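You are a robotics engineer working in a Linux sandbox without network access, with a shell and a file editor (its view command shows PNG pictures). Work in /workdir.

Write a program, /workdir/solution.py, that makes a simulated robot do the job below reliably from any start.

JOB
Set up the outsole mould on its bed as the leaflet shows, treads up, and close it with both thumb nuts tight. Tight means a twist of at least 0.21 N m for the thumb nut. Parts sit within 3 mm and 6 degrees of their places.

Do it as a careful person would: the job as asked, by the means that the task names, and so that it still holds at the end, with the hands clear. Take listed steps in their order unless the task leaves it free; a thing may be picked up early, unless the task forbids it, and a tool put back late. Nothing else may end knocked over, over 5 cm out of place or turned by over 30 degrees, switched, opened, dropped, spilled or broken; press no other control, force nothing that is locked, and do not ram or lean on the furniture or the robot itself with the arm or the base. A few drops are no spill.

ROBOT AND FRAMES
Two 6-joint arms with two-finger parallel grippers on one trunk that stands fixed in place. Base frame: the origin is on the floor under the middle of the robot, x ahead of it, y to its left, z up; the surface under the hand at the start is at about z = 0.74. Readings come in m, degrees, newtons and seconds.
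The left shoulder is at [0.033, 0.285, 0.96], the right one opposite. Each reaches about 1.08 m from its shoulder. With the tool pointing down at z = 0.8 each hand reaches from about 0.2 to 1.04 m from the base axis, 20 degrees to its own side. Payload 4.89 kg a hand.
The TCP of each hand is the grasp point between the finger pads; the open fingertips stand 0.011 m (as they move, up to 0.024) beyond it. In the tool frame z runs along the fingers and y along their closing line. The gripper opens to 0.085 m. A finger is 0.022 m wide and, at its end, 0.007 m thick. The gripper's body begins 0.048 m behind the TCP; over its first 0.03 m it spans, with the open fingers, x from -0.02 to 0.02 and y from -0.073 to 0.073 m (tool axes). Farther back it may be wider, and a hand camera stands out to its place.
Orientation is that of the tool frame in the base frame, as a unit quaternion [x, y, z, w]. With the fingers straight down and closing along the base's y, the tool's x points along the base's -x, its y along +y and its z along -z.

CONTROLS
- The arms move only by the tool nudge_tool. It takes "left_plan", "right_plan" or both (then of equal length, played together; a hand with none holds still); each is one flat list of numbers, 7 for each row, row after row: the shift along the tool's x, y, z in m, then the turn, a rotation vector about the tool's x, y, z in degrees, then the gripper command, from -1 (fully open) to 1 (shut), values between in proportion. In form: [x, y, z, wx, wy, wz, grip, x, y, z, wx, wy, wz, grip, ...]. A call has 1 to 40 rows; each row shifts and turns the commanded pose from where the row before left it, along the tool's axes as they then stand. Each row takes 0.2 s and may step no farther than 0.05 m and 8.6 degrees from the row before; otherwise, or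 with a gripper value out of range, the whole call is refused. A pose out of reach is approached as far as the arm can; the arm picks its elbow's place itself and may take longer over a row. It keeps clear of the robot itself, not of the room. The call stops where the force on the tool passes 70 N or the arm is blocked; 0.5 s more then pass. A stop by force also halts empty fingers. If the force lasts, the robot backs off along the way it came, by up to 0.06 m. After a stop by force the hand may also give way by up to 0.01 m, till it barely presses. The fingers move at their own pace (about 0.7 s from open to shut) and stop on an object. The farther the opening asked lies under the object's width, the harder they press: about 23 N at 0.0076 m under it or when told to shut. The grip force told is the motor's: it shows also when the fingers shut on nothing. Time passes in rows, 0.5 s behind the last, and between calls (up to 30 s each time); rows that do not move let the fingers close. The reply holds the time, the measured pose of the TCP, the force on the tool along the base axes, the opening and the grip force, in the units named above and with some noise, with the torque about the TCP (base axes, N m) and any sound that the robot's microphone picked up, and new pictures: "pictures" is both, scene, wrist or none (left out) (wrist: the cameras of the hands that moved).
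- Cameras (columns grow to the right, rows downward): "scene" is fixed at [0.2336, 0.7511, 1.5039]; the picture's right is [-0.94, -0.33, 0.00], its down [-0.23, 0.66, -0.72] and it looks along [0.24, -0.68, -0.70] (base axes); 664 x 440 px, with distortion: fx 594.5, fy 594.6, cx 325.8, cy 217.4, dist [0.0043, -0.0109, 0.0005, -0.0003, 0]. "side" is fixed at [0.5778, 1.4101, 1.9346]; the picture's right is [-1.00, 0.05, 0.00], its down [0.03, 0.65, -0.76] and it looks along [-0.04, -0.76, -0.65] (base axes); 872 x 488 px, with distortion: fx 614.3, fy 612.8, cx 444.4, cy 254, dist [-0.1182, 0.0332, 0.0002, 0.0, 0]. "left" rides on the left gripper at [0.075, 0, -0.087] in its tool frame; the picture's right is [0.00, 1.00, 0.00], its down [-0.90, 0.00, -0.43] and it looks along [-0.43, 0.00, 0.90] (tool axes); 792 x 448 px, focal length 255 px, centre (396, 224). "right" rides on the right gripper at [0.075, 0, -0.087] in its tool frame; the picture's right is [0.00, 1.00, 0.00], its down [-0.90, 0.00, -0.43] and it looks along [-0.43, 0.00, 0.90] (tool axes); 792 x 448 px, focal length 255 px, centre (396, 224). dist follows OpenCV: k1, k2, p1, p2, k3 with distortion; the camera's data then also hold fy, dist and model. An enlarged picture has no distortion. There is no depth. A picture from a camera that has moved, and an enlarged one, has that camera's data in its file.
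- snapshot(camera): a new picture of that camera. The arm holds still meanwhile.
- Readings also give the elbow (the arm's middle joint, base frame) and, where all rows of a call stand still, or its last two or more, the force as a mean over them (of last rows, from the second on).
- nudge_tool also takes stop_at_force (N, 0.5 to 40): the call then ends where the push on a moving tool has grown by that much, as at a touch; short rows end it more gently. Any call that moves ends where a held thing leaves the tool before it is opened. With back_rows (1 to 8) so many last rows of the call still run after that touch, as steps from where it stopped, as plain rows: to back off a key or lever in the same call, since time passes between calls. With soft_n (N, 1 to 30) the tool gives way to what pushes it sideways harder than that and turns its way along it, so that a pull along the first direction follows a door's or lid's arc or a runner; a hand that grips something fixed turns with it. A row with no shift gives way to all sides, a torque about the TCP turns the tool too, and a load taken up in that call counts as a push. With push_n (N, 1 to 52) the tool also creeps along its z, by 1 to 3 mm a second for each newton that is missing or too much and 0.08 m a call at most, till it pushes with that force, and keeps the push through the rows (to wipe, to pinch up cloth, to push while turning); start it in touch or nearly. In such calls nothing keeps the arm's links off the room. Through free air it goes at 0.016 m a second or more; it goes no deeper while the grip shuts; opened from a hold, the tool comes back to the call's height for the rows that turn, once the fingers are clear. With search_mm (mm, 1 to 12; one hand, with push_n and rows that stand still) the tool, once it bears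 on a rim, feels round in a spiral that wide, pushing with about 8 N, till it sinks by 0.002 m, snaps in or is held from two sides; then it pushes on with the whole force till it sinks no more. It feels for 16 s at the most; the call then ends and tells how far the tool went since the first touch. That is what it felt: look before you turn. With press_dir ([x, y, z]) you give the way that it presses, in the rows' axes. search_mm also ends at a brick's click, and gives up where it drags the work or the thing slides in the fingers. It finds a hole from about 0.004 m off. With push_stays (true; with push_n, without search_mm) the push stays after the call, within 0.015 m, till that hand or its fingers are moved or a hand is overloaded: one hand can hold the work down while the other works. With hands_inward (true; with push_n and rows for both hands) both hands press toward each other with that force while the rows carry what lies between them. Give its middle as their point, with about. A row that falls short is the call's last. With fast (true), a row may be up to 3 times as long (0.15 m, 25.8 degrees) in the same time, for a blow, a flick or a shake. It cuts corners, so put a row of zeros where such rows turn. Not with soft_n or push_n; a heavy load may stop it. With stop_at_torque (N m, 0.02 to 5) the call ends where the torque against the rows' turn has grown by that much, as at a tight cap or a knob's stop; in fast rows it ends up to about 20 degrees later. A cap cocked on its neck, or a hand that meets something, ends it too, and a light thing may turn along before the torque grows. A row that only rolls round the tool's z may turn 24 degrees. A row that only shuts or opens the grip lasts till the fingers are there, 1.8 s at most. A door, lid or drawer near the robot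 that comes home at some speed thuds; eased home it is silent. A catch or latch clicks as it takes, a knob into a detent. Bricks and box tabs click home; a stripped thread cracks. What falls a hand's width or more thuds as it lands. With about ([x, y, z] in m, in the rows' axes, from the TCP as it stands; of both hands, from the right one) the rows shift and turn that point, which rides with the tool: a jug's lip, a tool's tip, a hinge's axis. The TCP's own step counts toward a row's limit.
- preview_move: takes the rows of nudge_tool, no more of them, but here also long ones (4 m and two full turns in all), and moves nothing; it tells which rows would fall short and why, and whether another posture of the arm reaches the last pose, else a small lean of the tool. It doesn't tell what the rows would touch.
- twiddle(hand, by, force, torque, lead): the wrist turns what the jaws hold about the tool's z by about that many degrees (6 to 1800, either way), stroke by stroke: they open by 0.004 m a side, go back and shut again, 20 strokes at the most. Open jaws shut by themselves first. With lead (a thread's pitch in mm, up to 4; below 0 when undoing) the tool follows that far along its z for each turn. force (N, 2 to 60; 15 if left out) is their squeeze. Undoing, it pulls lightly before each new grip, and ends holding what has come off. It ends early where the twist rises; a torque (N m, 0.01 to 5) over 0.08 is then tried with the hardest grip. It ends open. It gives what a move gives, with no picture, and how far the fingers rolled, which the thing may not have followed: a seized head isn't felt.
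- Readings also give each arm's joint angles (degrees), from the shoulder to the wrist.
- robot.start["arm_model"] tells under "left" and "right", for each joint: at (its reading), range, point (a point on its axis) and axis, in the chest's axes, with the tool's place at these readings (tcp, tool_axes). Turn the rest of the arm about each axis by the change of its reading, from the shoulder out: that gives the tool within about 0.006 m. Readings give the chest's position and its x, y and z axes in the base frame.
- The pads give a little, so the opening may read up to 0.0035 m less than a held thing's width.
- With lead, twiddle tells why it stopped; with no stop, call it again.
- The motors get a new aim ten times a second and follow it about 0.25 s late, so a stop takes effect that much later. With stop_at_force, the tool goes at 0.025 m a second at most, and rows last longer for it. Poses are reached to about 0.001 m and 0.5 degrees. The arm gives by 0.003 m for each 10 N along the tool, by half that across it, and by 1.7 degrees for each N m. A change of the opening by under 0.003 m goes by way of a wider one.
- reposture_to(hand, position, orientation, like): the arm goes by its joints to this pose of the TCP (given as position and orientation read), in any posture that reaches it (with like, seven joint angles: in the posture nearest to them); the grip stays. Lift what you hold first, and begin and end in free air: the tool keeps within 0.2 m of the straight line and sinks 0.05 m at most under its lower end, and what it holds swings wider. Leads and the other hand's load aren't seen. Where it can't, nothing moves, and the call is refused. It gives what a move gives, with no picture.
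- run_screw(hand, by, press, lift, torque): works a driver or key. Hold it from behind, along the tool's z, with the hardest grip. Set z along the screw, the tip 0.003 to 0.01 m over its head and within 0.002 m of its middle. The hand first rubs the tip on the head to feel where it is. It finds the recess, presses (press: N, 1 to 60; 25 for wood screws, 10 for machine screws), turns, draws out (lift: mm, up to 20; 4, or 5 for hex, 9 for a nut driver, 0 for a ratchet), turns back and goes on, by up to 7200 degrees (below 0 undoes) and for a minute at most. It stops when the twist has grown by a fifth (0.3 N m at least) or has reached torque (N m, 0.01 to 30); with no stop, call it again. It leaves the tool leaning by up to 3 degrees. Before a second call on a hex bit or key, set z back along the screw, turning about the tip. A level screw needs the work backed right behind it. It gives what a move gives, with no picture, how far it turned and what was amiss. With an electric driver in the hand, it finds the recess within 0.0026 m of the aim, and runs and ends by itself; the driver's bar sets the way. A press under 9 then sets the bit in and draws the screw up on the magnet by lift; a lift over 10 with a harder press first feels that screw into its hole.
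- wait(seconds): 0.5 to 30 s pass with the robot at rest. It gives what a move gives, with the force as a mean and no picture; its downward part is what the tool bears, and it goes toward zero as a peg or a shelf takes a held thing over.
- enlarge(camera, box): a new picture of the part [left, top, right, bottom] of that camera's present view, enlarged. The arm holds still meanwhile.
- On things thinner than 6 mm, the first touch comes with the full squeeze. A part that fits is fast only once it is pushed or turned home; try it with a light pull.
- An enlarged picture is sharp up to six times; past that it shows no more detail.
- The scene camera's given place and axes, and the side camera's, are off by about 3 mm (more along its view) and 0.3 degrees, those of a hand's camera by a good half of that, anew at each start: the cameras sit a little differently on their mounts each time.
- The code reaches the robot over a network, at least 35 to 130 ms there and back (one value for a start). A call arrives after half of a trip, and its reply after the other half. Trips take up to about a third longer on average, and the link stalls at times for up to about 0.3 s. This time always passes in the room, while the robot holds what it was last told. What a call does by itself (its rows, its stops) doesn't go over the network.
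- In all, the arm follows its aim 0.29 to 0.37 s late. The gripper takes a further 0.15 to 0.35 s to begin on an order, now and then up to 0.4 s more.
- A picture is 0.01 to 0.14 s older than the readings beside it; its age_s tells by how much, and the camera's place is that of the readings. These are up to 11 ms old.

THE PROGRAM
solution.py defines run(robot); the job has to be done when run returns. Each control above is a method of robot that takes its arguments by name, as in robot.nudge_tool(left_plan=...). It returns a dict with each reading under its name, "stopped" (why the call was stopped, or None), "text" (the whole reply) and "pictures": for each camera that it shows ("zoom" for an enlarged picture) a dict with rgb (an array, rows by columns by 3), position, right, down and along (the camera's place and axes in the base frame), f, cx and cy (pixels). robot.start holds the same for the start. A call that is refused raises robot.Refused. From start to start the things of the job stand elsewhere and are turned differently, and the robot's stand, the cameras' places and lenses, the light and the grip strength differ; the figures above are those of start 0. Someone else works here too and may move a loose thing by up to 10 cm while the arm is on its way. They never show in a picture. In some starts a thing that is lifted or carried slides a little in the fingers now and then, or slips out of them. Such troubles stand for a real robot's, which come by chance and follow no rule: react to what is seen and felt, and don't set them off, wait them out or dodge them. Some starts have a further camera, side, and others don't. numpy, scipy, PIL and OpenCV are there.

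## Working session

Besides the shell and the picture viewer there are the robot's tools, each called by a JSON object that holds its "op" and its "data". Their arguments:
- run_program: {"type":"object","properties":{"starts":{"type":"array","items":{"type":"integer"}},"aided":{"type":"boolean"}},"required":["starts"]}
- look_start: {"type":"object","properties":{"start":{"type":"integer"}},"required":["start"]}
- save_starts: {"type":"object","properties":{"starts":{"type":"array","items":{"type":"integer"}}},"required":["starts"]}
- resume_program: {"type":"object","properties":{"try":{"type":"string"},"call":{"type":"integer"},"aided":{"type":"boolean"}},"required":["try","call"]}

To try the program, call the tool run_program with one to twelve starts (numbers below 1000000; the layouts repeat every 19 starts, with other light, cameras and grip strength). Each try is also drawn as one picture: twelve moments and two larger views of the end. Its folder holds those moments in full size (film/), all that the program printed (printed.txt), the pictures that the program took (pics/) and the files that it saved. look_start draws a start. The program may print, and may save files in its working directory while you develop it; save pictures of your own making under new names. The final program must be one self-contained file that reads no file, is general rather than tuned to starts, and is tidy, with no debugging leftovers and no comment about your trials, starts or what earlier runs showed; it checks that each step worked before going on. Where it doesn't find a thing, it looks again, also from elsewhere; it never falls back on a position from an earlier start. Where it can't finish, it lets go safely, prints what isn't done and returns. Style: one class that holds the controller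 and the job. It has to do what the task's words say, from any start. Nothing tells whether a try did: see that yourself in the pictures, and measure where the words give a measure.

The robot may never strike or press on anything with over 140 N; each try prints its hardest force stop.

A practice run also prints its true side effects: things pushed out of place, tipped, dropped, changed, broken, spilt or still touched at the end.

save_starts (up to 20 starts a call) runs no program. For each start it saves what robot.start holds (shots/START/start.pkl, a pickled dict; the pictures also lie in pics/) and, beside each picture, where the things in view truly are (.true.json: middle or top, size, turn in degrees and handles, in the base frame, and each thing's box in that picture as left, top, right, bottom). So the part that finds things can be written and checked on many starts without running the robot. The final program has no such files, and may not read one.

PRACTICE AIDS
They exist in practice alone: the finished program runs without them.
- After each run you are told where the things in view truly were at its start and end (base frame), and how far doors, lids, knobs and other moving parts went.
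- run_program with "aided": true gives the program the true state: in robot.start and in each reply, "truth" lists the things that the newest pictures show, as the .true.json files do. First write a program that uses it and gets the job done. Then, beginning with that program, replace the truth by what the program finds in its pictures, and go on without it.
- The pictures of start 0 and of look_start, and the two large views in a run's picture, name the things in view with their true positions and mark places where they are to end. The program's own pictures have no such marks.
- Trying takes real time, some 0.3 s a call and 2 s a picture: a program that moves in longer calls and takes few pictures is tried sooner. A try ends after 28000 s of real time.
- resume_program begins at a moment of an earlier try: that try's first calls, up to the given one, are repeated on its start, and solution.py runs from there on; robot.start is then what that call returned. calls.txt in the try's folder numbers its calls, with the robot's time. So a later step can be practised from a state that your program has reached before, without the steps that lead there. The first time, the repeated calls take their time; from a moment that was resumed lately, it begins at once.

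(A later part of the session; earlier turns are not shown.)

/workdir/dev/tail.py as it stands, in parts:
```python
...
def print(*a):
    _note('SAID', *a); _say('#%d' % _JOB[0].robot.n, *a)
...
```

```bash
cd /workdir; for s in 4 13; do echo == $s; grep -E "twidd|SITS thumb|TEXT|tighten|SEEN thumb" runs/013_start$s/log.txt | sed 's/ F=.*T=\[[^]]*\]//' | cut -c1-230 | grep -v "TEXT" ; done; for s in 2 7; do echo == $s; grep -E "twidd|SITS thumb|SAID" runs/013_start$s/log.txt | sed 's/ F=.*T=\[[^]]*\]//' | cut -c1-200 | head -12; done
```

```text
== 4
       SEEN thumb nut 0.89 <[ 626.5 -403.9  740. ] [-0. -0.  0.]>
        #284 t=663 twidd r 0 {'by': 1800, 'lead': 1.25} -> <[771.3 118.2 826.1] [-120.    -0.3   -0.6]> w=44.2 g=0 
        #285 t=727 twidd r 0 {'by': 1800, 'lead': 1.25} -> <[770.5 118.  824.2] [-119.6   -1.    -0.2]> w=44.2 g=0 
        #286 t=765 twidd r 0 {'by': 1800, 'lead': 1.25} -> <[769.9 118.1 823. ] [-29.8  -0.4   1.3]> w=44.2 g=0 it turns too hard, or the strokes slip, at about 0.19 N m
     SITS thumb nut 0.86 [ 0.29 -0.24 -0.32] [-0.52 -0.89 -0.  ]
       SEEN thumb nut 0.86 <[ 702.2 -499.   740. ] [ 0. -0.  0.]>
       SEEN thumb nut 0.98 <[ 689.6 -400.4  740. ] [-0. -0. 60.]>
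        #317 t=895 twidd r 0 {'by': 1800, 'lead': 1.25} -> <[ 769.9 -117.7  827.5] [-134.4    0.9   -0.2]> w=44.1 g=0 
        #318 t=959 twidd r 0 {'by': 1800, 'lead': 1.25} -> <[ 770.1 -117.9  823.9] [-133.8    0.1   -0.6]> w=44.1 g=0 
        #319 t=1002 twidd r 0 {'by': 1800, 'lead': 1.25} -> <[ 770.  -117.9  823.8] [14.3 -0.4  0.4]> w=44.1 g=0 it turns too hard, or the strokes slip, at about 0.52 N m
     SITS thumb nut 0.86 [-0.13 -0.1  -0.45] [-0.15  0.17 -0.  ]
    tighten
     SEEN thumb nut 0.88 <[ 770.1 -118.2  792.2] [ -0.  -0. -90.]>
      #329 t=1030 twidd r 0 {'by': 720, 'lead': 1.25, 'torque': 0.3} -> <[ 770.1 -117.9  822.4] [13.9  0.   0.2]> w=43.0 g=0 the twist at the wrist rose to the torque asked for
     SEEN thumb nut 0.90 <[770.1 118.  792.2] [ -0.  -0. -90.]>
      #336 t=1059 twidd l 0 {'by': 720, 'lead': 1.25, 'torque': 0.3} -> <[769.7 118.2 822.8] [-32.3  -0.1  -0. ]> w=45.1 g=0 the twist at the wrist rose to the torque asked for
     SEEN thumb nut 0.90 <[ 769.8 -118.   792.2] [ -0.  -0. -90.]>
      #343 t=1088 twidd r 0 {'by': 720, 'lead': 1.25, 'torque': 0.3} -> <[ 769.1 -118.3  820.9] [14.4 -0.2  0.1]> w=44.1 g=0 the twist at the wrist rose to the torque asked for
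     SEEN thumb nut 0.90 <[770.1 118.  792.2] [ -0.  -0. -90.]>
      #350 t=1117 twidd l 0 {'by': 720, 'lead': 1.25, 'torque': 0.3} -> <[770.1 117.8 821.8] [-33.   -0.1  -0. ]> w=45.0 g=0 the twist at the wrist rose to the torque asked for
== 13
       SEEN thumb nut 0.97 <[463.2 -71.1 740. ] [ 0. -0.  0.]>
        #408 t=942 twidd r 0 {'by': 1800, 'lead': 1.25} -> <[569.9 118.6 826. ] [-109.6   -0.1   -0.8]> w=44.1 g=0 
        #409 t=1005 twidd r 0 {'by': 1800, 'lead': 1.25} -> <[570.  118.1 822.8] [-119.6   -0.6   -1.1]> w=44.1 g=0 
        #410 t=1041 twidd r 0 {'by': 1800, 'lead': 1.25} -> <[569.6 118.4 822.6] [-7.  -0.8  1.3]> w=44.1 g=0 it turns too hard, or the strokes slip, at about 0.20 N m
     SITS thumb nut 0.87 [ 0.15 -0.17 -0.25] [-0.47 -0.53 -0.  ]
       SEEN thumb nut 0.84 <[ 662.3 -495.9  740. ] [-0.  0. -0.]>
       SEEN thumb nut 0.94 <[ 689.5 -398.7  740. ] [-0. -0. 60.]>
        #441 t=1171 twidd r 0 {'by': 1800, 'lead': 1.25} -> <[ 569.9 -117.9  828.1] [-135.4    0.2    0.8]> w=45.5 g=0 
        #442 t=1234 twidd r 0 {'by': 1800, 'lead': 1.25} -> <[ 569.8 -117.4  825.8] [-135.7    0.9    1.1]> w=45.6 g=0 
        #443 t=1276 twidd r 0 {'by': 1800, 'lead': 1.25} -> <[ 569.4 -117.7  824.7] [10.3 -0.2 -1.2]> w=44.2 g=0 it turns too hard, or the strokes slip, at about 0.35 N m
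     SITS thumb nut 0.90 [0.24 0.14 0.19] [ 0.22  0.26 -0.  ]
    tighten
     SEEN thumb nut 0.91 <[ 569.7 -117.7  792.2] [ -0.   0. -90.]>
      #453 t=1304 twidd r 0 {'by': 720, 'lead': 1.25, 'torque': 0.3} -> <[ 569.9 -117.9  822.6] [ 0.9  0.1 -0.3]> w=43.9 g=0 the twist at the wrist rose to the torque asked for
     SEEN thumb nut 0.84 <[569.6 118.4 792.2] [  0.   0. -90.]>
      #459 t=1326 twidd r 0 {'by': 720, 'lead': 1.25, 'torque': 0.3} -> <[570.7 118.7 822.2] [27.3  0.   0.1]> w=43.8 g=0 the twist at the wrist rose to the torque asked for
     SEEN thumb nut 0.88 <[ 569.9 -117.5  792.2] [ -0.   0. -90.]>
      #465 t=1349 twidd r 0 {'by': 720, 'lead': 1.25, 'torque': 0.3} -> <[ 570.2 -117.8  823. ] [-2.6  0.1  0. ]> w=45.5 g=0 the twist at the wrist rose to the torque asked for
     SEEN thumb nut 0.85 <[569.4 118.2 792.2] [  0.   0. -90.]>
      #471 t=1372 twidd r 0 {'by': 720, 'lead': 1.25, 'torque': 0.3} -> <[570.2 118.5 821.9] [28.  -0.1 -0.2]> w=43.8 g=0 the twist at the wrist rose to the torque asked for
== 2
   SAID Looking again: the arch insert is not between the fingers.
        #335 t=785 twidd r 0 {'by': 1800, 'lead': 1.25} -> <[620.3 118.6 826.1] [-120.    -0.8   -0.5]> w=43.8 g=0 
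        #336 t=852 twidd r 0 {'by': 1800, 'lead': 1.25} -> <[620.5 118.8 822.5] [-120.    -0.9   -0.6]> w=43.8 g=0 
        #337 t=934 twidd r 0 {'by': 1800, 'lead': 1.25} -> <[620.4 118.1 821.1] [138.2   0.6  -0.4]> w=42.6 g=0 it turns too hard, or the strokes slip, at about 0.63 N m
     SITS thumb nut 0.90 [ 0.26 -0.03 -0.75] [-0.71  0.09 -0.  ]
        #356 t=1042 twidd r 0 {'by': 1800, 'lead': 1.25} -> <[ 621.3 -119.   838. ] [-135.     1.3    0.3]> w=43.7 g=0 
        #357 t=1107 twidd r 0 {'by': 1800, 'lead': 1.25} -> <[ 620.8 -119.4  841. ] [-135.6    0.9   -0.2]> w=44.1 g=0 
        #358 t=1171 twidd r 0 {'by': 1800, 'lead': 1.25} -> <[ 621.  -119.5  841.5] [-135.3    1.1   -0.8]> w=42.7 g=0 
        #359 t=1213 twidd r 0 {'by': 1800, 'lead': 1.25} -> <[ 621.3 -119.7  842.7] [44.6 -0.7  1. ]> w=0.0 g=30 the grip shut on nothing
     SITS thumb nut 0.18 [1.36 2.39 0.46] [-0.03  0.32  0.  ]
   SAID Looking again: the thumb nut does not sit in its place.
        #413 t=1380 twidd r 0 {'by': 1800, 'lead': 1.25} -> <[ 621.8 -117.8  834.4] [-135.6    1.2   -1. ]> w=43.9 g=0 
== 7
   SAID Looking again: the toe insert cannot be set down as it is held.
        #352 t=817 twidd r 0 {'by': 1800, 'lead': 1.25} -> <[770.1 117.5 823.7] [-120.5   -0.2    0.3]> w=45.1 g=0 
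        #353 t=880 twidd r 0 {'by': 1800, 'lead': 1.25} -> <[769.9 117.8 821.6] [-120.5    0.3    0.9]> w=44.3 g=0 
        #354 t=927 twidd r 0 {'by': 1800, 'lead': 1.25} -> <[769.8 117.9 820.5] [19.   0.2 -0.8]> w=43.8 g=0 it turns too hard, or the strokes slip, at about 0.45 N m
     SITS thumb nut 0.85 [-0.17 -0.02 -0.37] [-0.61  0.13 -0.  ]
        #373 t=1035 twidd r 0 {'by': 1800, 'lead': 1.25} -> <[ 769.7 -116.9  833.6] [-135.2    1.6   -0.7]> w=45.2 g=0 
        #374 t=1099 twidd r 0 {'by': 1800, 'lead': 1.25} -> <[ 770.  -118.2  834.8] [-135.2    2.    -1.2]> w=44.9 g=0 
        #375 t=1163 twidd r 0 {'by': 1800, 'lead': 1.25} -> <[ 770.  -117.5  836.4] [-135.4    2.1   -1.6]> w=44.9 g=0 
        #376 t=1226 twidd r 0 {'by': 1800, 'lead': 1.25} -> <[ 770.2 -117.1  835.2] [-135.4    2.    -1.8]> w=44.0 g=0 
        #377 t=1288 twidd r 0 {'by': 1800, 'lead': 1.25} -> <[ 770.2 -116.7  836.5] [-136.     2.1   -2.6]> w=44.0 g=0 
        #378 t=1351 twidd r 0 {'by': 1800, 'lead': 1.25} -> <[ 770.3 -116.4  836.3] [-136.3    1.8   -1.9]> w=44.0 g=0 
   SAID Looking again: the thumb nut does not run down its stud.
```

```bash
cd /workdir; grep -h "TEXT" runs/013_start*/log.txt | sed 's/^ *//' | sed 's/[0-9.]\+/N/g' | sort | uniq -c | sort -rn | cut -c1-300 | head -20; grep -h "twidd" -A1 runs/013_start4/log.txt | grep TEXT
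```

```text
   2254 TEXT ["right joints allow a turn about the tool's z of: [N, -N]"]
   1424 TEXT ["left joints allow a turn about the tool's z of: [N, -N]"]
     91 TEXT ['fingers rolled: N', 'strokes: N']
      5 TEXT ["right joints allow a turn about the tool's z of: [N, -N]", 'the right tool went since the first touch: [-N, N, -N]']
      4 TEXT ["right joints allow a turn about the tool's z of: [N, -N]", 'the right tool went since the first touch: [-N, N, N]']
      2 TEXT ["right joints allow a turn about the tool's z of: [N, -N]", 'the right tool went since the first touch: [N, N, -N]']
      2 TEXT ["right joints allow a turn about the tool's z of: [N, -N]", 'the right tool went since the first touch: [-N, -N, N]']
      2 TEXT ["right joints allow a turn about the tool's z of: [N, -N]", 'heard: thud']
      1 TEXT ["right joints allow a turn about the tool's z of: [N, -N]", 'the right tool went since the first touch: [N, -N, N]']
      1 TEXT ["right joints allow a turn about the tool's z of: [N, -N]", 'the right tool went since the first touch: [N, -N, -N]']
      1 TEXT ["right joints allow a turn about the tool's z of: [N, -N]", 'the right tool went since the first touch: [-N, -N, -N]']
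      1 TEXT ["left joints allow a turn about the tool's z of: [N, -N]", 'the left tool went since the first touch: [-N, N, N]']
           TEXT ['fingers rolled: 1050.0', 'strokes: 7']
           TEXT ['fingers rolled: 900.0', 'strokes: 6']
           TEXT ['fingers rolled: 268.0', 'strokes: 4']
           TEXT ['fingers rolled: 1050.0', 'strokes: 7']
           TEXT ['fingers rolled: 900.0', 'strokes: 6']
           TEXT ['fingers rolled: 210.0', 'strokes: 5']
         TEXT ['fingers rolled: 0.0', 'strokes: 2']
         TEXT ['fingers rolled: 18.0', 'strokes: 2']
         TEXT ['fingers rolled: 0.0', 'strokes: 2']
         TEXT ['fingers rolled: 8.0', 'strokes: 2']
```

```bash
cd /workdir; for s in 1 2 4 7 10 13 15 17; do echo "== $s g=$(grep -o 'g=[0-9]*' runs/013_start$s/log.txt | sort | uniq -c | sort -rn | grep -v 'g=0' | head -1)"; grep -E "HOLD" runs/013_start$s/log.txt | sed 's/^ *HOLD //' | awk '{print}' | python3 -c "
import sys,re,numpy as np
for l in sys.stdin:
    a=[np.array(x.split(),float) for x in re.findall(r'\[([^]]*)\]',l)]
    if a[0][0]<0.6 or np.abs(a[1]).max()>1.2 or np.abs(a[2]).max()>1: print('  ',l.strip())
"; done
```

```text
== 1 g=     95 g=42
   size button [0.88 0.88] [ 0.11 -1.3   0.02] [ 0.    0.02 -0.  ]
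   size button [0.81 0.94] [ 0.75 -0.61 -0.16] [-0.    2.77 -0.  ]
   guide pin [0.27 0.53] [3.62 0.74 3.9 ] [-0.18  4.27  0.01]
   guide pin [0.52 0.81] [-1.31  0.21  1.79] [-0.08 -5.32  0.01]
   guide pin [0.59 0.61] [0.19 0.13 0.04] [-0.02 -0.01  0.01]
   yellow side ring [0.54 0.83] [1.68 0.08 4.34] [ 0.35  3.91 -0.37]
   sprue bush [0.92 0.92] [ 0.24 -2.06  0.07] [-0.09 -0.05 -0.  ]
   thumb nut [0.96 0.96] [0.09 1.52 0.06] [ 0.05  0.01 -0.  ]
== 2 g=     82 g=38
   toe insert [0.94 0.94] [3.57 0.28 0.78] [-0.02 -0.81 -0.07]
   size button [0.84 0.97] [-1.34  0.23  2.4 ] [0.01 1.38 0.01]
   thumb nut [0.85 0.97] [-1.42  1.25  0.7 ] [ 0.05 -1.26 -0.  ]
   thumb nut [0.91 0.91] [-0.16  1.33  0.02] [ 0.03  0.01 -0.  ]
== 4 g=     78 g=26
   guide pin [0.76 0.77] [0.36 1.46 0.03] [-0.13  0.05  0.07]
== 7 g=     92 g=28
== 10 g=     88 g=41
   toe insert [0.78 0.98] [-1.98 -0.08  0.35] [ 0.05 -4.17  0.1 ]
== 13 g=     78 g=23
   toe insert [0.81 0.99] [-1.33 -0.19 -0.02] [-0.03 -3.32  0.18]
   guide pin [0.58 0.71] [ 0.27 -0.05 -0.13] [ 0.04 -0.01 -0.  ]
== 15 g=     69 g=33
   heel insert [0.92 0.92] [-0.36  1.83 -0.21] [-0.12 -0.19  0.49]
   guide pin [0.68 0.81] [-1.69  0.04  3.39] [0.12 0.96 0.01]
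   guide pin [0.58 0.68] [-7.44  0.25  1.12] [-0.16 -7.4  -0.05]
   guide pin [0.52 0.63] [-1.63 -0.03  2.53] [ 0.01  0.5  -0.03]
   guide pin [0.63 0.72] [-0.92  0.03  2.39] [-0.03  1.64  0.  ]
   guide pin [0.59 0.63] [-0.    0.07 -0.01] [-0.02 -0.02  0.  ]
== 17 g=     92 g=40
   guide pin [0.56 0.64] [-2.21  0.19  2.35] [ 0.01 -1.05  0.03]
   guide pin [0.54 0.65] [ 1.18  0.16 -1.  ] [0.05 2.34 0.08]
   sprue bush [0.8  0.93] [ 2.69  0.03 -1.43] [ 0.01  7.03 -0.01]
   sprue bush [0.53 0.86] [-5.41  0.1   5.7 ] [  0.01 -11.18  -0.02]
   thumb nut [0.42 0.77] [-2.04 -0.27  5.86] [-0.05  0.12  0.  ]
```

```bash
cd /workdir; python3 - <<'EOF'
import re,glob,collections,numpy as np
S=collections.defaultdict(list); E=collections.defaultdict(list); SE=collections.defaultdict(list); H=collections.defaultdict(list)
for f in sorted(glob.glob('runs/013_*/log.txt')):
    for l in open(f):
        m=re.match(r'\s*SITS (.*?) ([\d.]+) \[(.*?)\] \[(.*?)\]',l)
        if m: S[m[1]].append(float(m[2])); E[m[1]].append(np.r_[np.array(m[3].split(),float),np.array(m[4].split(),float)])
        m=re.match(r'\s*SEEN (.*?) ([\d.]+) ',l)
        if m: SE[m[1]].append(float(m[2]))
np.set_printoptions(precision=1,suppress=True,linewidth=200)
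for k in S: print(k,len(S[k]),'sits',np.round(np.sort(S[k])[:6]*100),'med',np.median(S[k]),'err med',np.median(E[k],0),'p90',np.percentile(np.abs(E[k]),90,axis=0),'seen',np.round(np.sort(SE[k])[:5]*100))
EOF
for s in 10 13 15; do grep -B3 "SAID.*pin does not sit" runs/013_start$s/log.txt | cut -c1-200; done
```

```text
heel insert 16 sits [91. 92. 93. 93. 93. 93.] med 0.955 err med [-0.1  0.2  0.4 -0.2 -0.1  0.1] p90 [0.8 0.6 1.1 0.5 0.2 0.3] seen [77. 79. 82. 85. 91.]
toe insert 16 sits [90. 92. 93. 93. 96. 96.] med 0.975 err med [ 0.2  0.1  0.6 -0.2 -0.1  0. ] p90 [0.5 0.6 1.2 0.3 0.3 0.3] seen [75. 75. 79. 83. 84.]
arch insert 16 sits [94. 94. 95. 95. 95. 95.] med 0.96 err med [-0.   0.1  0.6 -0.4  0.3 -0. ] p90 [0.9 0.7 1.2 0.7 0.7 0.4] seen [87. 87. 91. 93. 96.]
size button 16 sits [56. 56. 57. 57. 61. 63.] med 0.665 err med [ 0.3 -0.1  0.6 -0.1  0.   0. ] p90 [1.  0.7 1.  0.3 0.4 0. ] seen [87. 88. 90. 92. 92.]
guide pin 65 sits [29. 51. 51. 52. 52. 54.] med 0.69 err med [ 0.1  0.2 -0.7  0.2 -0.   0. ] p90 [0.9 0.7 1.9 1.1 1.1 0. ] seen [22. 26. 67. 68. 68.]
blue side ring 15 sits [84. 86. 86. 90. 91. 91.] med 0.92 err med [ 0.1  0.2 -0.   0.1 -0.  -0.1] p90 [0.6 0.8 0.5 0.5 0.3 0.3] seen [90. 91. 92. 92. 93.]
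yellow side ring 15 sits [88. 89. 91. 91. 92. 93.] med 0.95 err med [ 0.1 -0.   0.2 -0.2 -0.1 -0. ] p90 [0.9 0.8 0.4 0.4 0.2 0.1] seen [92. 92. 94. 95. 96.]
lid 7 sits [71. 74. 80. 81. 81. 88.] med 0.81 err med [ 0.1  0.1 -0.1  0.2 -0.  -0.1] p90 [0.6 0.4 0.2 0.4 0.2 0.3] seen [70. 73. 78. 79. 80.]
sprue bush 7 sits [95. 96. 97. 97. 97. 97.] med 0.97 err med [ 0.1  0.  -0.  -0.2 -0.2  0. ] p90 [0.5 0.4 0.6 0.2 0.3 0. ] seen [78. 90. 93. 94. 96.]
thumb nut 21 sits [18. 21. 22. 22. 22. 22.] med 0.52 err med [ 1.   0.1 -0.3 -0.2  0.1  0. ] p90 [2.  2.4 1.4 0.7 0.6 0. ] seen [69. 80. 84. 84. 85.]
     sits guide pin<[573.   77.8 753.1] [ 0.1  0.1 29.8]> guide pin<[-78. -47.  13.] [0. 0. 0.]> [view85, view86]
     SITS guide pin 0.72 [ 0.31  0.49 -2.56] [ 0.16 -0.37 -0.  ]
     = sits False 
   SAID Looking again: the guide pin does not sit in its place.
     sits guide pin<[523.2 -78.  753. ] [-0.1  0.  29.8]> guide pin<[ 78. -47.  13.] [0. 0. 0.]> [view92, view93]
     SITS guide pin 0.76 [ 0.53  0.6  -2.46] [ 0.23 -0.09  0.  ]
     = sits False 
   SAID Looking again: the guide pin does not sit in its place.
     sits guide pin<[523.6  78.5 755. ] [ 0.3 -0.  15.1]> guide pin<[-78. -47.  13.] [0. 0. 0.]> [view87, view88]
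     SITS guide pin 0.29 [-0.95 -1.23  0.13] [-1.11 -0.57  0.  ]
     = sits False 
   SAID Looking again: the guide pin does not sit in its place.
```

```bash
cd /workdir; wc -l src/*.py; cat src/a_geometry.py src/b_shapes.py
```

```text
   75 src/a_geometry.py
  232 src/b_shapes.py
  113 src/c_robot.py
  236 src/d_vision.py
  579 src/e_setter.py
 1235 total
"""Sets up the outsole mould as its leaflet shows and closes it with both thumb nuts.

The hand cameras are calibrated on the bed. Parts are found, and measured on the table, in the
fingers and in their places, by fitting their edges to pictures. Poses are 4 x 4 matrices in the
base frame, in metres; the drawings of the parts are in millimetres.
"""
from collections import Counter
from contextlib import suppress
from functools import lru_cache
from itertools import compress, islice, product
from types import SimpleNamespace as Record

import cv2
import numpy as np
from scipy.fft import fft2, ifft2
from scipy.interpolate import splev, splprep
from scipy.optimize import linprog
from scipy.spatial.transform import Rotation

MM = 1e-3
UP = np.array([0.0, 0.0, 1.0])
FLAT = 1e3


# ---------------------------------------------------------------- poses

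def pose(position=(0, 0, 0), turn=(0, 0, 0)):
    """A pose from a position and a rotation vector in degrees."""
    matrix = np.eye(4)
    matrix[:3, :3] = cv2.Rodrigues(np.radians(np.array(turn, float)))[0]
    matrix[:3, 3] = position
    return matrix


def spin(degrees):
    return pose(turn=(0, 0, degrees))


def raised(matrix, height):
    return pose((0, 0, height)) @ matrix


def inverse(matrix):
    return np.linalg.inv(matrix)


def apply(matrix, points):
    return np.asarray(points) @ matrix[:3, :3].T + matrix[:3, 3]


def unit(vectors):
    return vectors / (np.linalg.norm(vectors, axis=-1, keepdims=True) + 1e-12)


def turn_of(matrix):
    return Rotation.from_matrix(matrix[:3, :3]).as_rotvec(degrees=True)


def angle_between(a, b):
    return np.degrees(np.arccos(np.clip(unit(a) @ unit(b), -1, 1)))


def lean_of(matrix):
    return angle_between(matrix[:3, 2], UP)


def apart(a, b):
    return np.linalg.norm(a[:3, 3] - b[:3, 3])


def screw(step):
    """The pose for a small step: three shifts in metres, three turns in radians."""
    return pose(step[:3], np.degrees(step[3:]))


# ---------------------------------------------------------------- drawings of the parts

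def circle(radius, x=0.0, y=0.0):
    angle = np.linspace(0, 2 * np.pi, 48, endpoint=False)
    return np.c_[x + radius * np.cos(angle), y + radius * np.sin(angle)]


def box(x0, x1, y0, y1):
    return np.array([(x0, y0), (x1, y0), (x1, y1), (x0, y1)], float)


def along(outline, spacing):
    """Evenly spaced points of a counter-clockwise outline, and its outward normals there."""
    loop = np.vstack([outline, outline[:1]])
    run = np.r_[0, np.cumsum(np.linalg.norm(np.diff(loop, axis=0), axis=1))]
    count = max(16, int(run[-1] / spacing))
    at = (np.arange(count) + 0.5) * run[-1] / count
    before, points, after = (np.c_[np.interp(at + d, run, loop[:, 0]), np.interp(at + d, run, loop[:, 1])]
                             for d in (-0.3, 0, 0.3))
    return points, unit(after - before)[:, ::-1] * (1, -1)


def sole(inset):
    """The outline of the bed's pocket (heel at -x), shrunk by inset."""
    knots = [(83.9, 3.8), (82, 15), (74, 26.1), (58, 33.6), (38, 36), (18, 33.9), (-6, 29.6), (-18, 28.7),
             (-42, 29.9), (-62, 26.2), (-76, 17.5), (-83.1, 0), (-76, -17.5), (-62, -26.1), (-42, -29.7),
             (-18, -28.6), (-6, -29.5), (18, -33.6), (28, -34.4), (48, -31.7), (67, -23.8), (80, -12.3),
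             (83.9, 3.8)]
    curve = splprep(np.array(knots).T, s=0, per=True)[0]
    points, normals = along(np.array(splev(np.linspace(0, 1, 400, endpoint=False), curve)).T, 0.5)
    return points - inset * normals


def edge_rows(points, normals, z, face, flare, shade):
    """Edge samples: point, normal within the face, the face's side (+-z), how much the wall behind the edge
    flares out, and +1 or -1 if the edge is known to get lighter or darker along the normal."""
    return np.c_[points, np.full(len(points), z), normals, np.tile((face, flare, shade), (len(points), 1))]


def rim(outline, z, face=1, shade=0, spacing=2.0, flare=0.0):
    return edge_rows(*along(outline, spacing), z, face, flare, shade)


def mark(outline, z, face=1, shade=0, spacing=2.0):
    """An edge within a face, which shows only from that side."""
    return rim(outline, z, face, shade, spacing, FLAT)


def tread(outline):
    """Both edges of the dark wavy ribs within the outline of an insert."""
    y = np.arange(-36, 36, 2.0)
    phase = 2 * np.pi * (y + 0.15) / 23.3
    normals = unit(np.c_[np.ones_like(y), -2.1 * 2 * np.pi / 23.3 * np.cos(phase)])
    rows = np.vstack([edge_rows(np.c_[x + 2.1 * np.sin(phase) + 1.39 * side, y], side * normals, 15.5, 1, FLAT, 1)
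                      for x in np.delete(-79.85 + 7.2 * np.arange(23), (7, 15)) for side in (-1, 1)])
    depth = np.array([cv2.pointPolygonTest(outline.astype(np.float32), tuple(row[:2]), True) for row in rows])
    return rows[(depth > 3) & (np.hypot(*(rows[:, :2] - BUTTON_HOLE).T) > 12.5)]


def make_shape(name, prisms, edges=(), barrels=(), grips=(), colour=None, patches=(), origin=(0, 0), seat=0.0):
    """A shape about its own origin, which lies at origin and height seat in the bed's frame.

    prisms: (outline, foot, top) that make up its body; barrels: (radius, foot, top) of a round part;
    grips: (x, y, direction of closing, width, depth below the top); patches: spots that show its colour.
    """
    shift = np.array([*origin, 0.0])
    solids, hull = [], []
    for outline, foot, top in prisms:
        outline = outline - shift[:2]
        corner = outline.min(0) - 40
        inside = np.ones(np.ceil((outline.max(0) + 40 - corner) * 2).astype(int)[::-1], np.uint8)
        cv2.fillPoly(inside, [np.round((outline - corner) * 2).astype(np.int32)], 0)
        solids.append(Record(corner=corner * MM, foot=foot * MM, top=top * MM,
                             distance=cv2.distanceTransform(inside, cv2.DIST_L2, 5) * 0.5 * MM))
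        points = along(outline, 8)[0]
        hull += [np.c_[points, np.full(len(points), z)] * MM for z in (foot, top)]
    rows, top = np.vstack(edges) if edges else np.zeros((0, 8)), max(prism[2] for prism in prisms)
    return Record(name=name, solids=solids, hull=np.vstack(hull), colour=colour,
                  size=np.linalg.norm(np.vstack(hull), axis=1).max(), height=top * MM,
                  points=(rows[:, :3] - shift) * MM, normals=np.c_[rows[:, 3:5], np.zeros(len(rows))],
                  face=rows[:, 5], flare=rows[:, 6], shade=rows[:, 7], barrels=np.array(barrels) * MM,
                  round=len(barrels) > 0, home=pose(np.array([*origin, seat]) * MM),
                  patches=(np.reshape(patches, (-1, 3)) - shift) * MM,
                  grips=[Record(point=(np.array([x, y, top - depth / 2]) - shift) * MM, bite=depth / 2 * MM,
                                closing=spin(direction)[:3, 0], width=width * MM)
                         for x, y, direction, width, depth in grips])


def make_insert(name, x0, x1, grips, holes=()):
    outline = sole(1.6)
    outline = outline[(outline[:, 0] >= x0) & (outline[:, 0] <= x1)]
    edges = [tread(outline), rim(outline, 14.6), rim(outline, 0.4, -1, spacing=4)]
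    edges += [mark(hole, z, face) for hole in holes for z, face in ((15, 1), (0, -1))]
    return make_shape(name, [(outline, 0, 16)], edges, grips=grips, colour="steel", origin=((x0 + x1) / 2, 0),
                      patches=[(x, y, 15) for x, y in circle(15, (x0 + x1) / 2)[::3]], seat=BED_TOP - POCKET)


def make_ring(name, side, colour):
    inner = sole(0)
    inner = inner[inner[:, 1] * side > 0.5]
    inner = inner[np.argsort(-np.arctan2(inner[:, 1] * side, inner[:, 0]))]
    outer = np.array([(99.6, 0.4), (99.6, 57), (95, 61.6), (-95, 61.6), (-99.6, 57), (-99.6, 0.4)]) * (1, side)
    outline = np.vstack([inner, outer])[::side]
    edges = [rim(outline, 19.8, spacing=3), rim(outline, 0.3, -1, spacing=8)]
    edges += [mark(circle(7, x, 47 * side), 20) for x in (-78, 78)]
    grips = [(-11, 45.3 * side, 90, 33.4, 7.5), (36, 48.3 * side, 90, 27.5, 7.5), (-44, 45.5 * side, 90, 33, 7.5)]
    return make_shape(name, [(outline, 0, 20)], edges, grips=grips, colour=colour, origin=(0, 31 * side),
                      patches=[(x, 50 * side, 20) for x in range(-60, 61, 20)], seat=BED_TOP)


def make_lid():
    quarter = np.array([(135.6, 6), (132.5, 14.5), (124, 17.6), (99.6, 17.6), (99.6, 57), (95, 61.6)])
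    half = np.vstack([quarter, quarter[::-1] * (-1, 1)])
    outline, handle = np.vstack([half, -half]), box(-22, 34, -10, 10)
    holes = [circle(7.15, *at) for at in PIN_HOLES] + [circle(5.8, *at) for at in STUDS]
    edges = [rim(outline, 6.8, spacing=5), rim(handle, 32.3), mark(circle(6.8, *SPRUE_HOLE), 7, spacing=0.7)]
    edges += [mark(hole, 7) for hole in holes]
    return make_shape("lid", [(outline, 0, 7), (handle, 7, 33)], edges, seat=BED_TOP + 20, colour="black",
                      grips=[(2, 0, 90, 20, 20), (6, 0, 0, 56, 20)], patches=[(x, 0, 33) for x in (-14, 6, 26)])


def make_round(name, barrels, edges, depth, colour, patch_radius):
    radius, height = barrels[0][0], max(barrel[2] for barrel in barrels)
    return make_shape(name, [(circle(r), foot, top) for r, foot, top in barrels], edges, barrels,
                      [(0, 0, direction, 2 * radius, depth) for direction in range(0, 180, 15)], colour,
                      [(x, y, height - 2) for x, y in circle(patch_radius)[::6]])


def make_bed():
    plate, chamfer = box(-145, 145, -75, 75), 0.8
    edges = [rim(plate, BED_TOP - chamfer, shade=1, spacing=6), mark(sole(0.3), BED_TOP - chamfer, shade=1, spacing=4)]
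    edges += [mark(circle(6.8, *at), BED_TOP - chamfer, shade=1) for at in PIN_HOLES]
    edges += [mark(circle(3, *at), STUD_TOP, shade=-1) for at in STUDS]
    bolts = [(circle(5, x, y), 0, BED_TOP + 3) for x in (-135, 135) for y in (-63, 63)]
    studs = [(circle(4, *at), 0, STUD_TOP) for at in STUDS]
    return make_shape("bed", [(plate, 0, BED_TOP)] + studs + bolts, edges)


TABLE = 0.74
BED_TOP, STUD_TOP, POCKET, PIN_DEPTH = 25, 64.8, 6, 12
PIN_HOLES = [(-78, 47), (78, 47), (-78, -47), (78, -47)]
STUDS = [(-118, 0), (118, 0)]
BUTTON_HOLE, SPRUE_HOLE = (-0.9, 0), (-60, 0)

BED = make_bed()
HEEL = make_insert("heel insert", -81.6, -29.2, [(-55.3, 0, 0, 52, 8), (-41, 0, 90, 56.6, 8)])
ARCH = make_insert("arch insert", -28.3, 26.8, [(-16, 0, 90, 56.5, 8), (-0.7, 0, 0, 55, 8)],
                   [circle(8.6, *BUTTON_HOLE)])
TOE = make_insert("toe insert", 27.5, 82.4, [(55, 3, 0, 54.7, 8), (38, 0.8, 84, 67.5, 8)])
BLUE_RING = make_ring("blue side ring", 1, "blue")
YELLOW_RING = make_ring("yellow side ring", -1, "yellow")
LID = make_lid()
BUTTON = make_round("size button", [(7.5, 0, 19)], [rim(circle(7.4), 18.6), rim(circle(7.4), 0.7, -1)],
                    8, "orange", 5.5)
PIN = make_round("guide pin", [(6, 3, 43), (3.7, 0, 46)],
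                 [rim(circle(3.7), 46, flare=0.8), rim(circle(6), 43), rim(circle(6), 3, -1),
                  rim(circle(3.7), 0, -1, flare=0.8)],
                 22, "steel", 2)
BUSH = make_round("sprue bush", [(11, 7, 19), (6, 0, 7)],
                  [rim(circle(10.8), 18.8), mark(circle(5), 19), rim(circle(10.9), 7.2, -1), mark(circle(5.5), 0, -1)],
                  9.5, "yellow", 8)
NUT = make_round("thumb nut", [(14.7, 4, 16), (9, 0, 4)],
                 [rim(circle(14.6), 15.7), mark(circle(4.4), 16), rim(circle(14.6), 4.3, -1), mark(circle(9), 0, -1)],
                 10, "black", 10)

# Bounds on a colour's tint: its lightness, red against green and red against blue.
COLOURS = {"steel": ((-1.3, -0.25, -0.6), (9, 0.2, 0.35)), "black": ((-9, -0.3, -0.6), (-0.55, 0.25, 0.3)),
           "blue": ((-9, -9, -9), (9, 0, -0.25)), "yellow": ((-9, -0.2, 0.15), (9, 0.37, 9)),
           "orange": ((-9, 0.3, 0.3), (9, 9, 9))}


def make_seat(shape, at=(0, 0), height=0, entry=0, drop=0, thread=0, on=None):
    """A part's place, on the bed or on another part. Entry is how far above it the part first engages. The last
    of the way may be a drop, where the fingers cannot follow, or a thread."""
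    return Record(shape=shape, pose=pose(np.array([*at, height]) * MM) @ shape.home, entry=entry * MM,
                  drop=drop * MM, thread=thread * MM, on=on)


# The steps of the leaflet, in its order.
SEATS = ([make_seat(HEEL, entry=POCKET), make_seat(TOE, entry=POCKET), make_seat(ARCH, entry=16),
          make_seat(BUTTON, BUTTON_HOLE, BED_TOP - POCKET, entry=16, drop=7, on=ARCH)]
         + [make_seat(PIN, at, BED_TOP - PIN_DEPTH, entry=PIN_DEPTH) for at in PIN_HOLES]
         + [make_seat(ring, entry=46 - PIN_DEPTH) for ring in (BLUE_RING, YELLOW_RING)]
         + [make_seat(LID, entry=21), make_seat(BUSH, SPRUE_HOLE, BED_TOP + 20, entry=7, on=LID)]
         + [make_seat(NUT, at, BED_TOP + 27, entry=STUD_TOP - BED_TOP - 27, thread=8) for at in STUDS])
THREAD_PITCH, TWIST = 1.25, 0.3

# What stands fixed at the station, in the bed's frame, and the walls behind it and at its toe end.
FIXTURES = [(make_shape("pin rack", [(box(180, 438, 20, 62), 0, 20)]), np.eye(4)),
            (make_shape("trial outsoles", [(box(350, 535, 205, 390), 0, 10)]), np.eye(4)),
            (make_shape("leaflet", [(np.array([(190, 0), (410, 0), (410, 275), (360, 275), (190, 35)], float), -165, 345)]),
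             pose(turn=np.full(3, 120 / np.sqrt(3))))]
SIDE_WALL, BACK_WALL, TABLE_FRONT = 0.6, 0.42, -0.385


def distance_to(shape, matrix, points):
    """How far each point is from the body of the shape at that pose; 0 inside."""
    local = apply(inverse(matrix), points)
    nearest = np.full(local.shape[:-1], np.inf)
    for solid in shape.solids:
        cell = (local[..., :2] - solid.corner) / (0.5 * MM)
        index = np.clip(cell.round(), 0, np.array(solid.distance.shape[::-1]) - 1).astype(int)
        beyond = np.maximum(np.linalg.norm(cell - index, axis=-1) - 1, 0) * 0.5 * MM
        over = np.maximum(0, np.maximum(local[..., 2] - solid.top, solid.foot - local[..., 2]))
        nearest = np.minimum(nearest, np.hypot(solid.distance[index[..., 1], index[..., 0]] + beyond, over))
    return nearest


def rests(shape):
    """The ways in which the shape can lie on the table, the usual one first."""
    poses = [np.eye(4)]
    if shape.round:
        poses += [pose(turn=(angle, 0, 0)) for angle in ((90,) if shape is PIN else (90, 180))]
    return [raised(matrix, TABLE - apply(matrix, shape.hull)[:, 2].min()) for matrix in poses]


def settled(shape, matrix, things):
    """The pose in which the shape would rest, at that spot, on the table and on the things."""
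    hull, centre = apply(matrix, np.vstack([shape.hull, shape.hull * (0.6, 0.6, 1)])), middle(shape, matrix)
    heights = TABLE + np.arange(0.5, 80, 1.5) * MM
    columns = hull[:, None] * (1, 1, 0) + heights[:, None] * UP
    ground = np.max([(distance_to(other, at, columns) == 0) * heights for other, at in things], axis=(0, 2))
    arms = hull - centre
    lift, *tilt = linprog((1, 0, 0), -np.c_[np.ones(len(arms)), arms[:, 1], -arms[:, 0]],
                          hull[:, 2] - np.maximum(ground, TABLE), bounds=[(-1, 1), (-0.5, 0.5), (-0.5, 0.5)]).x
    return pose(centre + lift * UP, (*np.degrees(np.arctan(tilt)), 0)) @ pose(-centre) @ matrix


def middle(shape, matrix):
    return apply(matrix, (0, 0, shape.height / 2))
```

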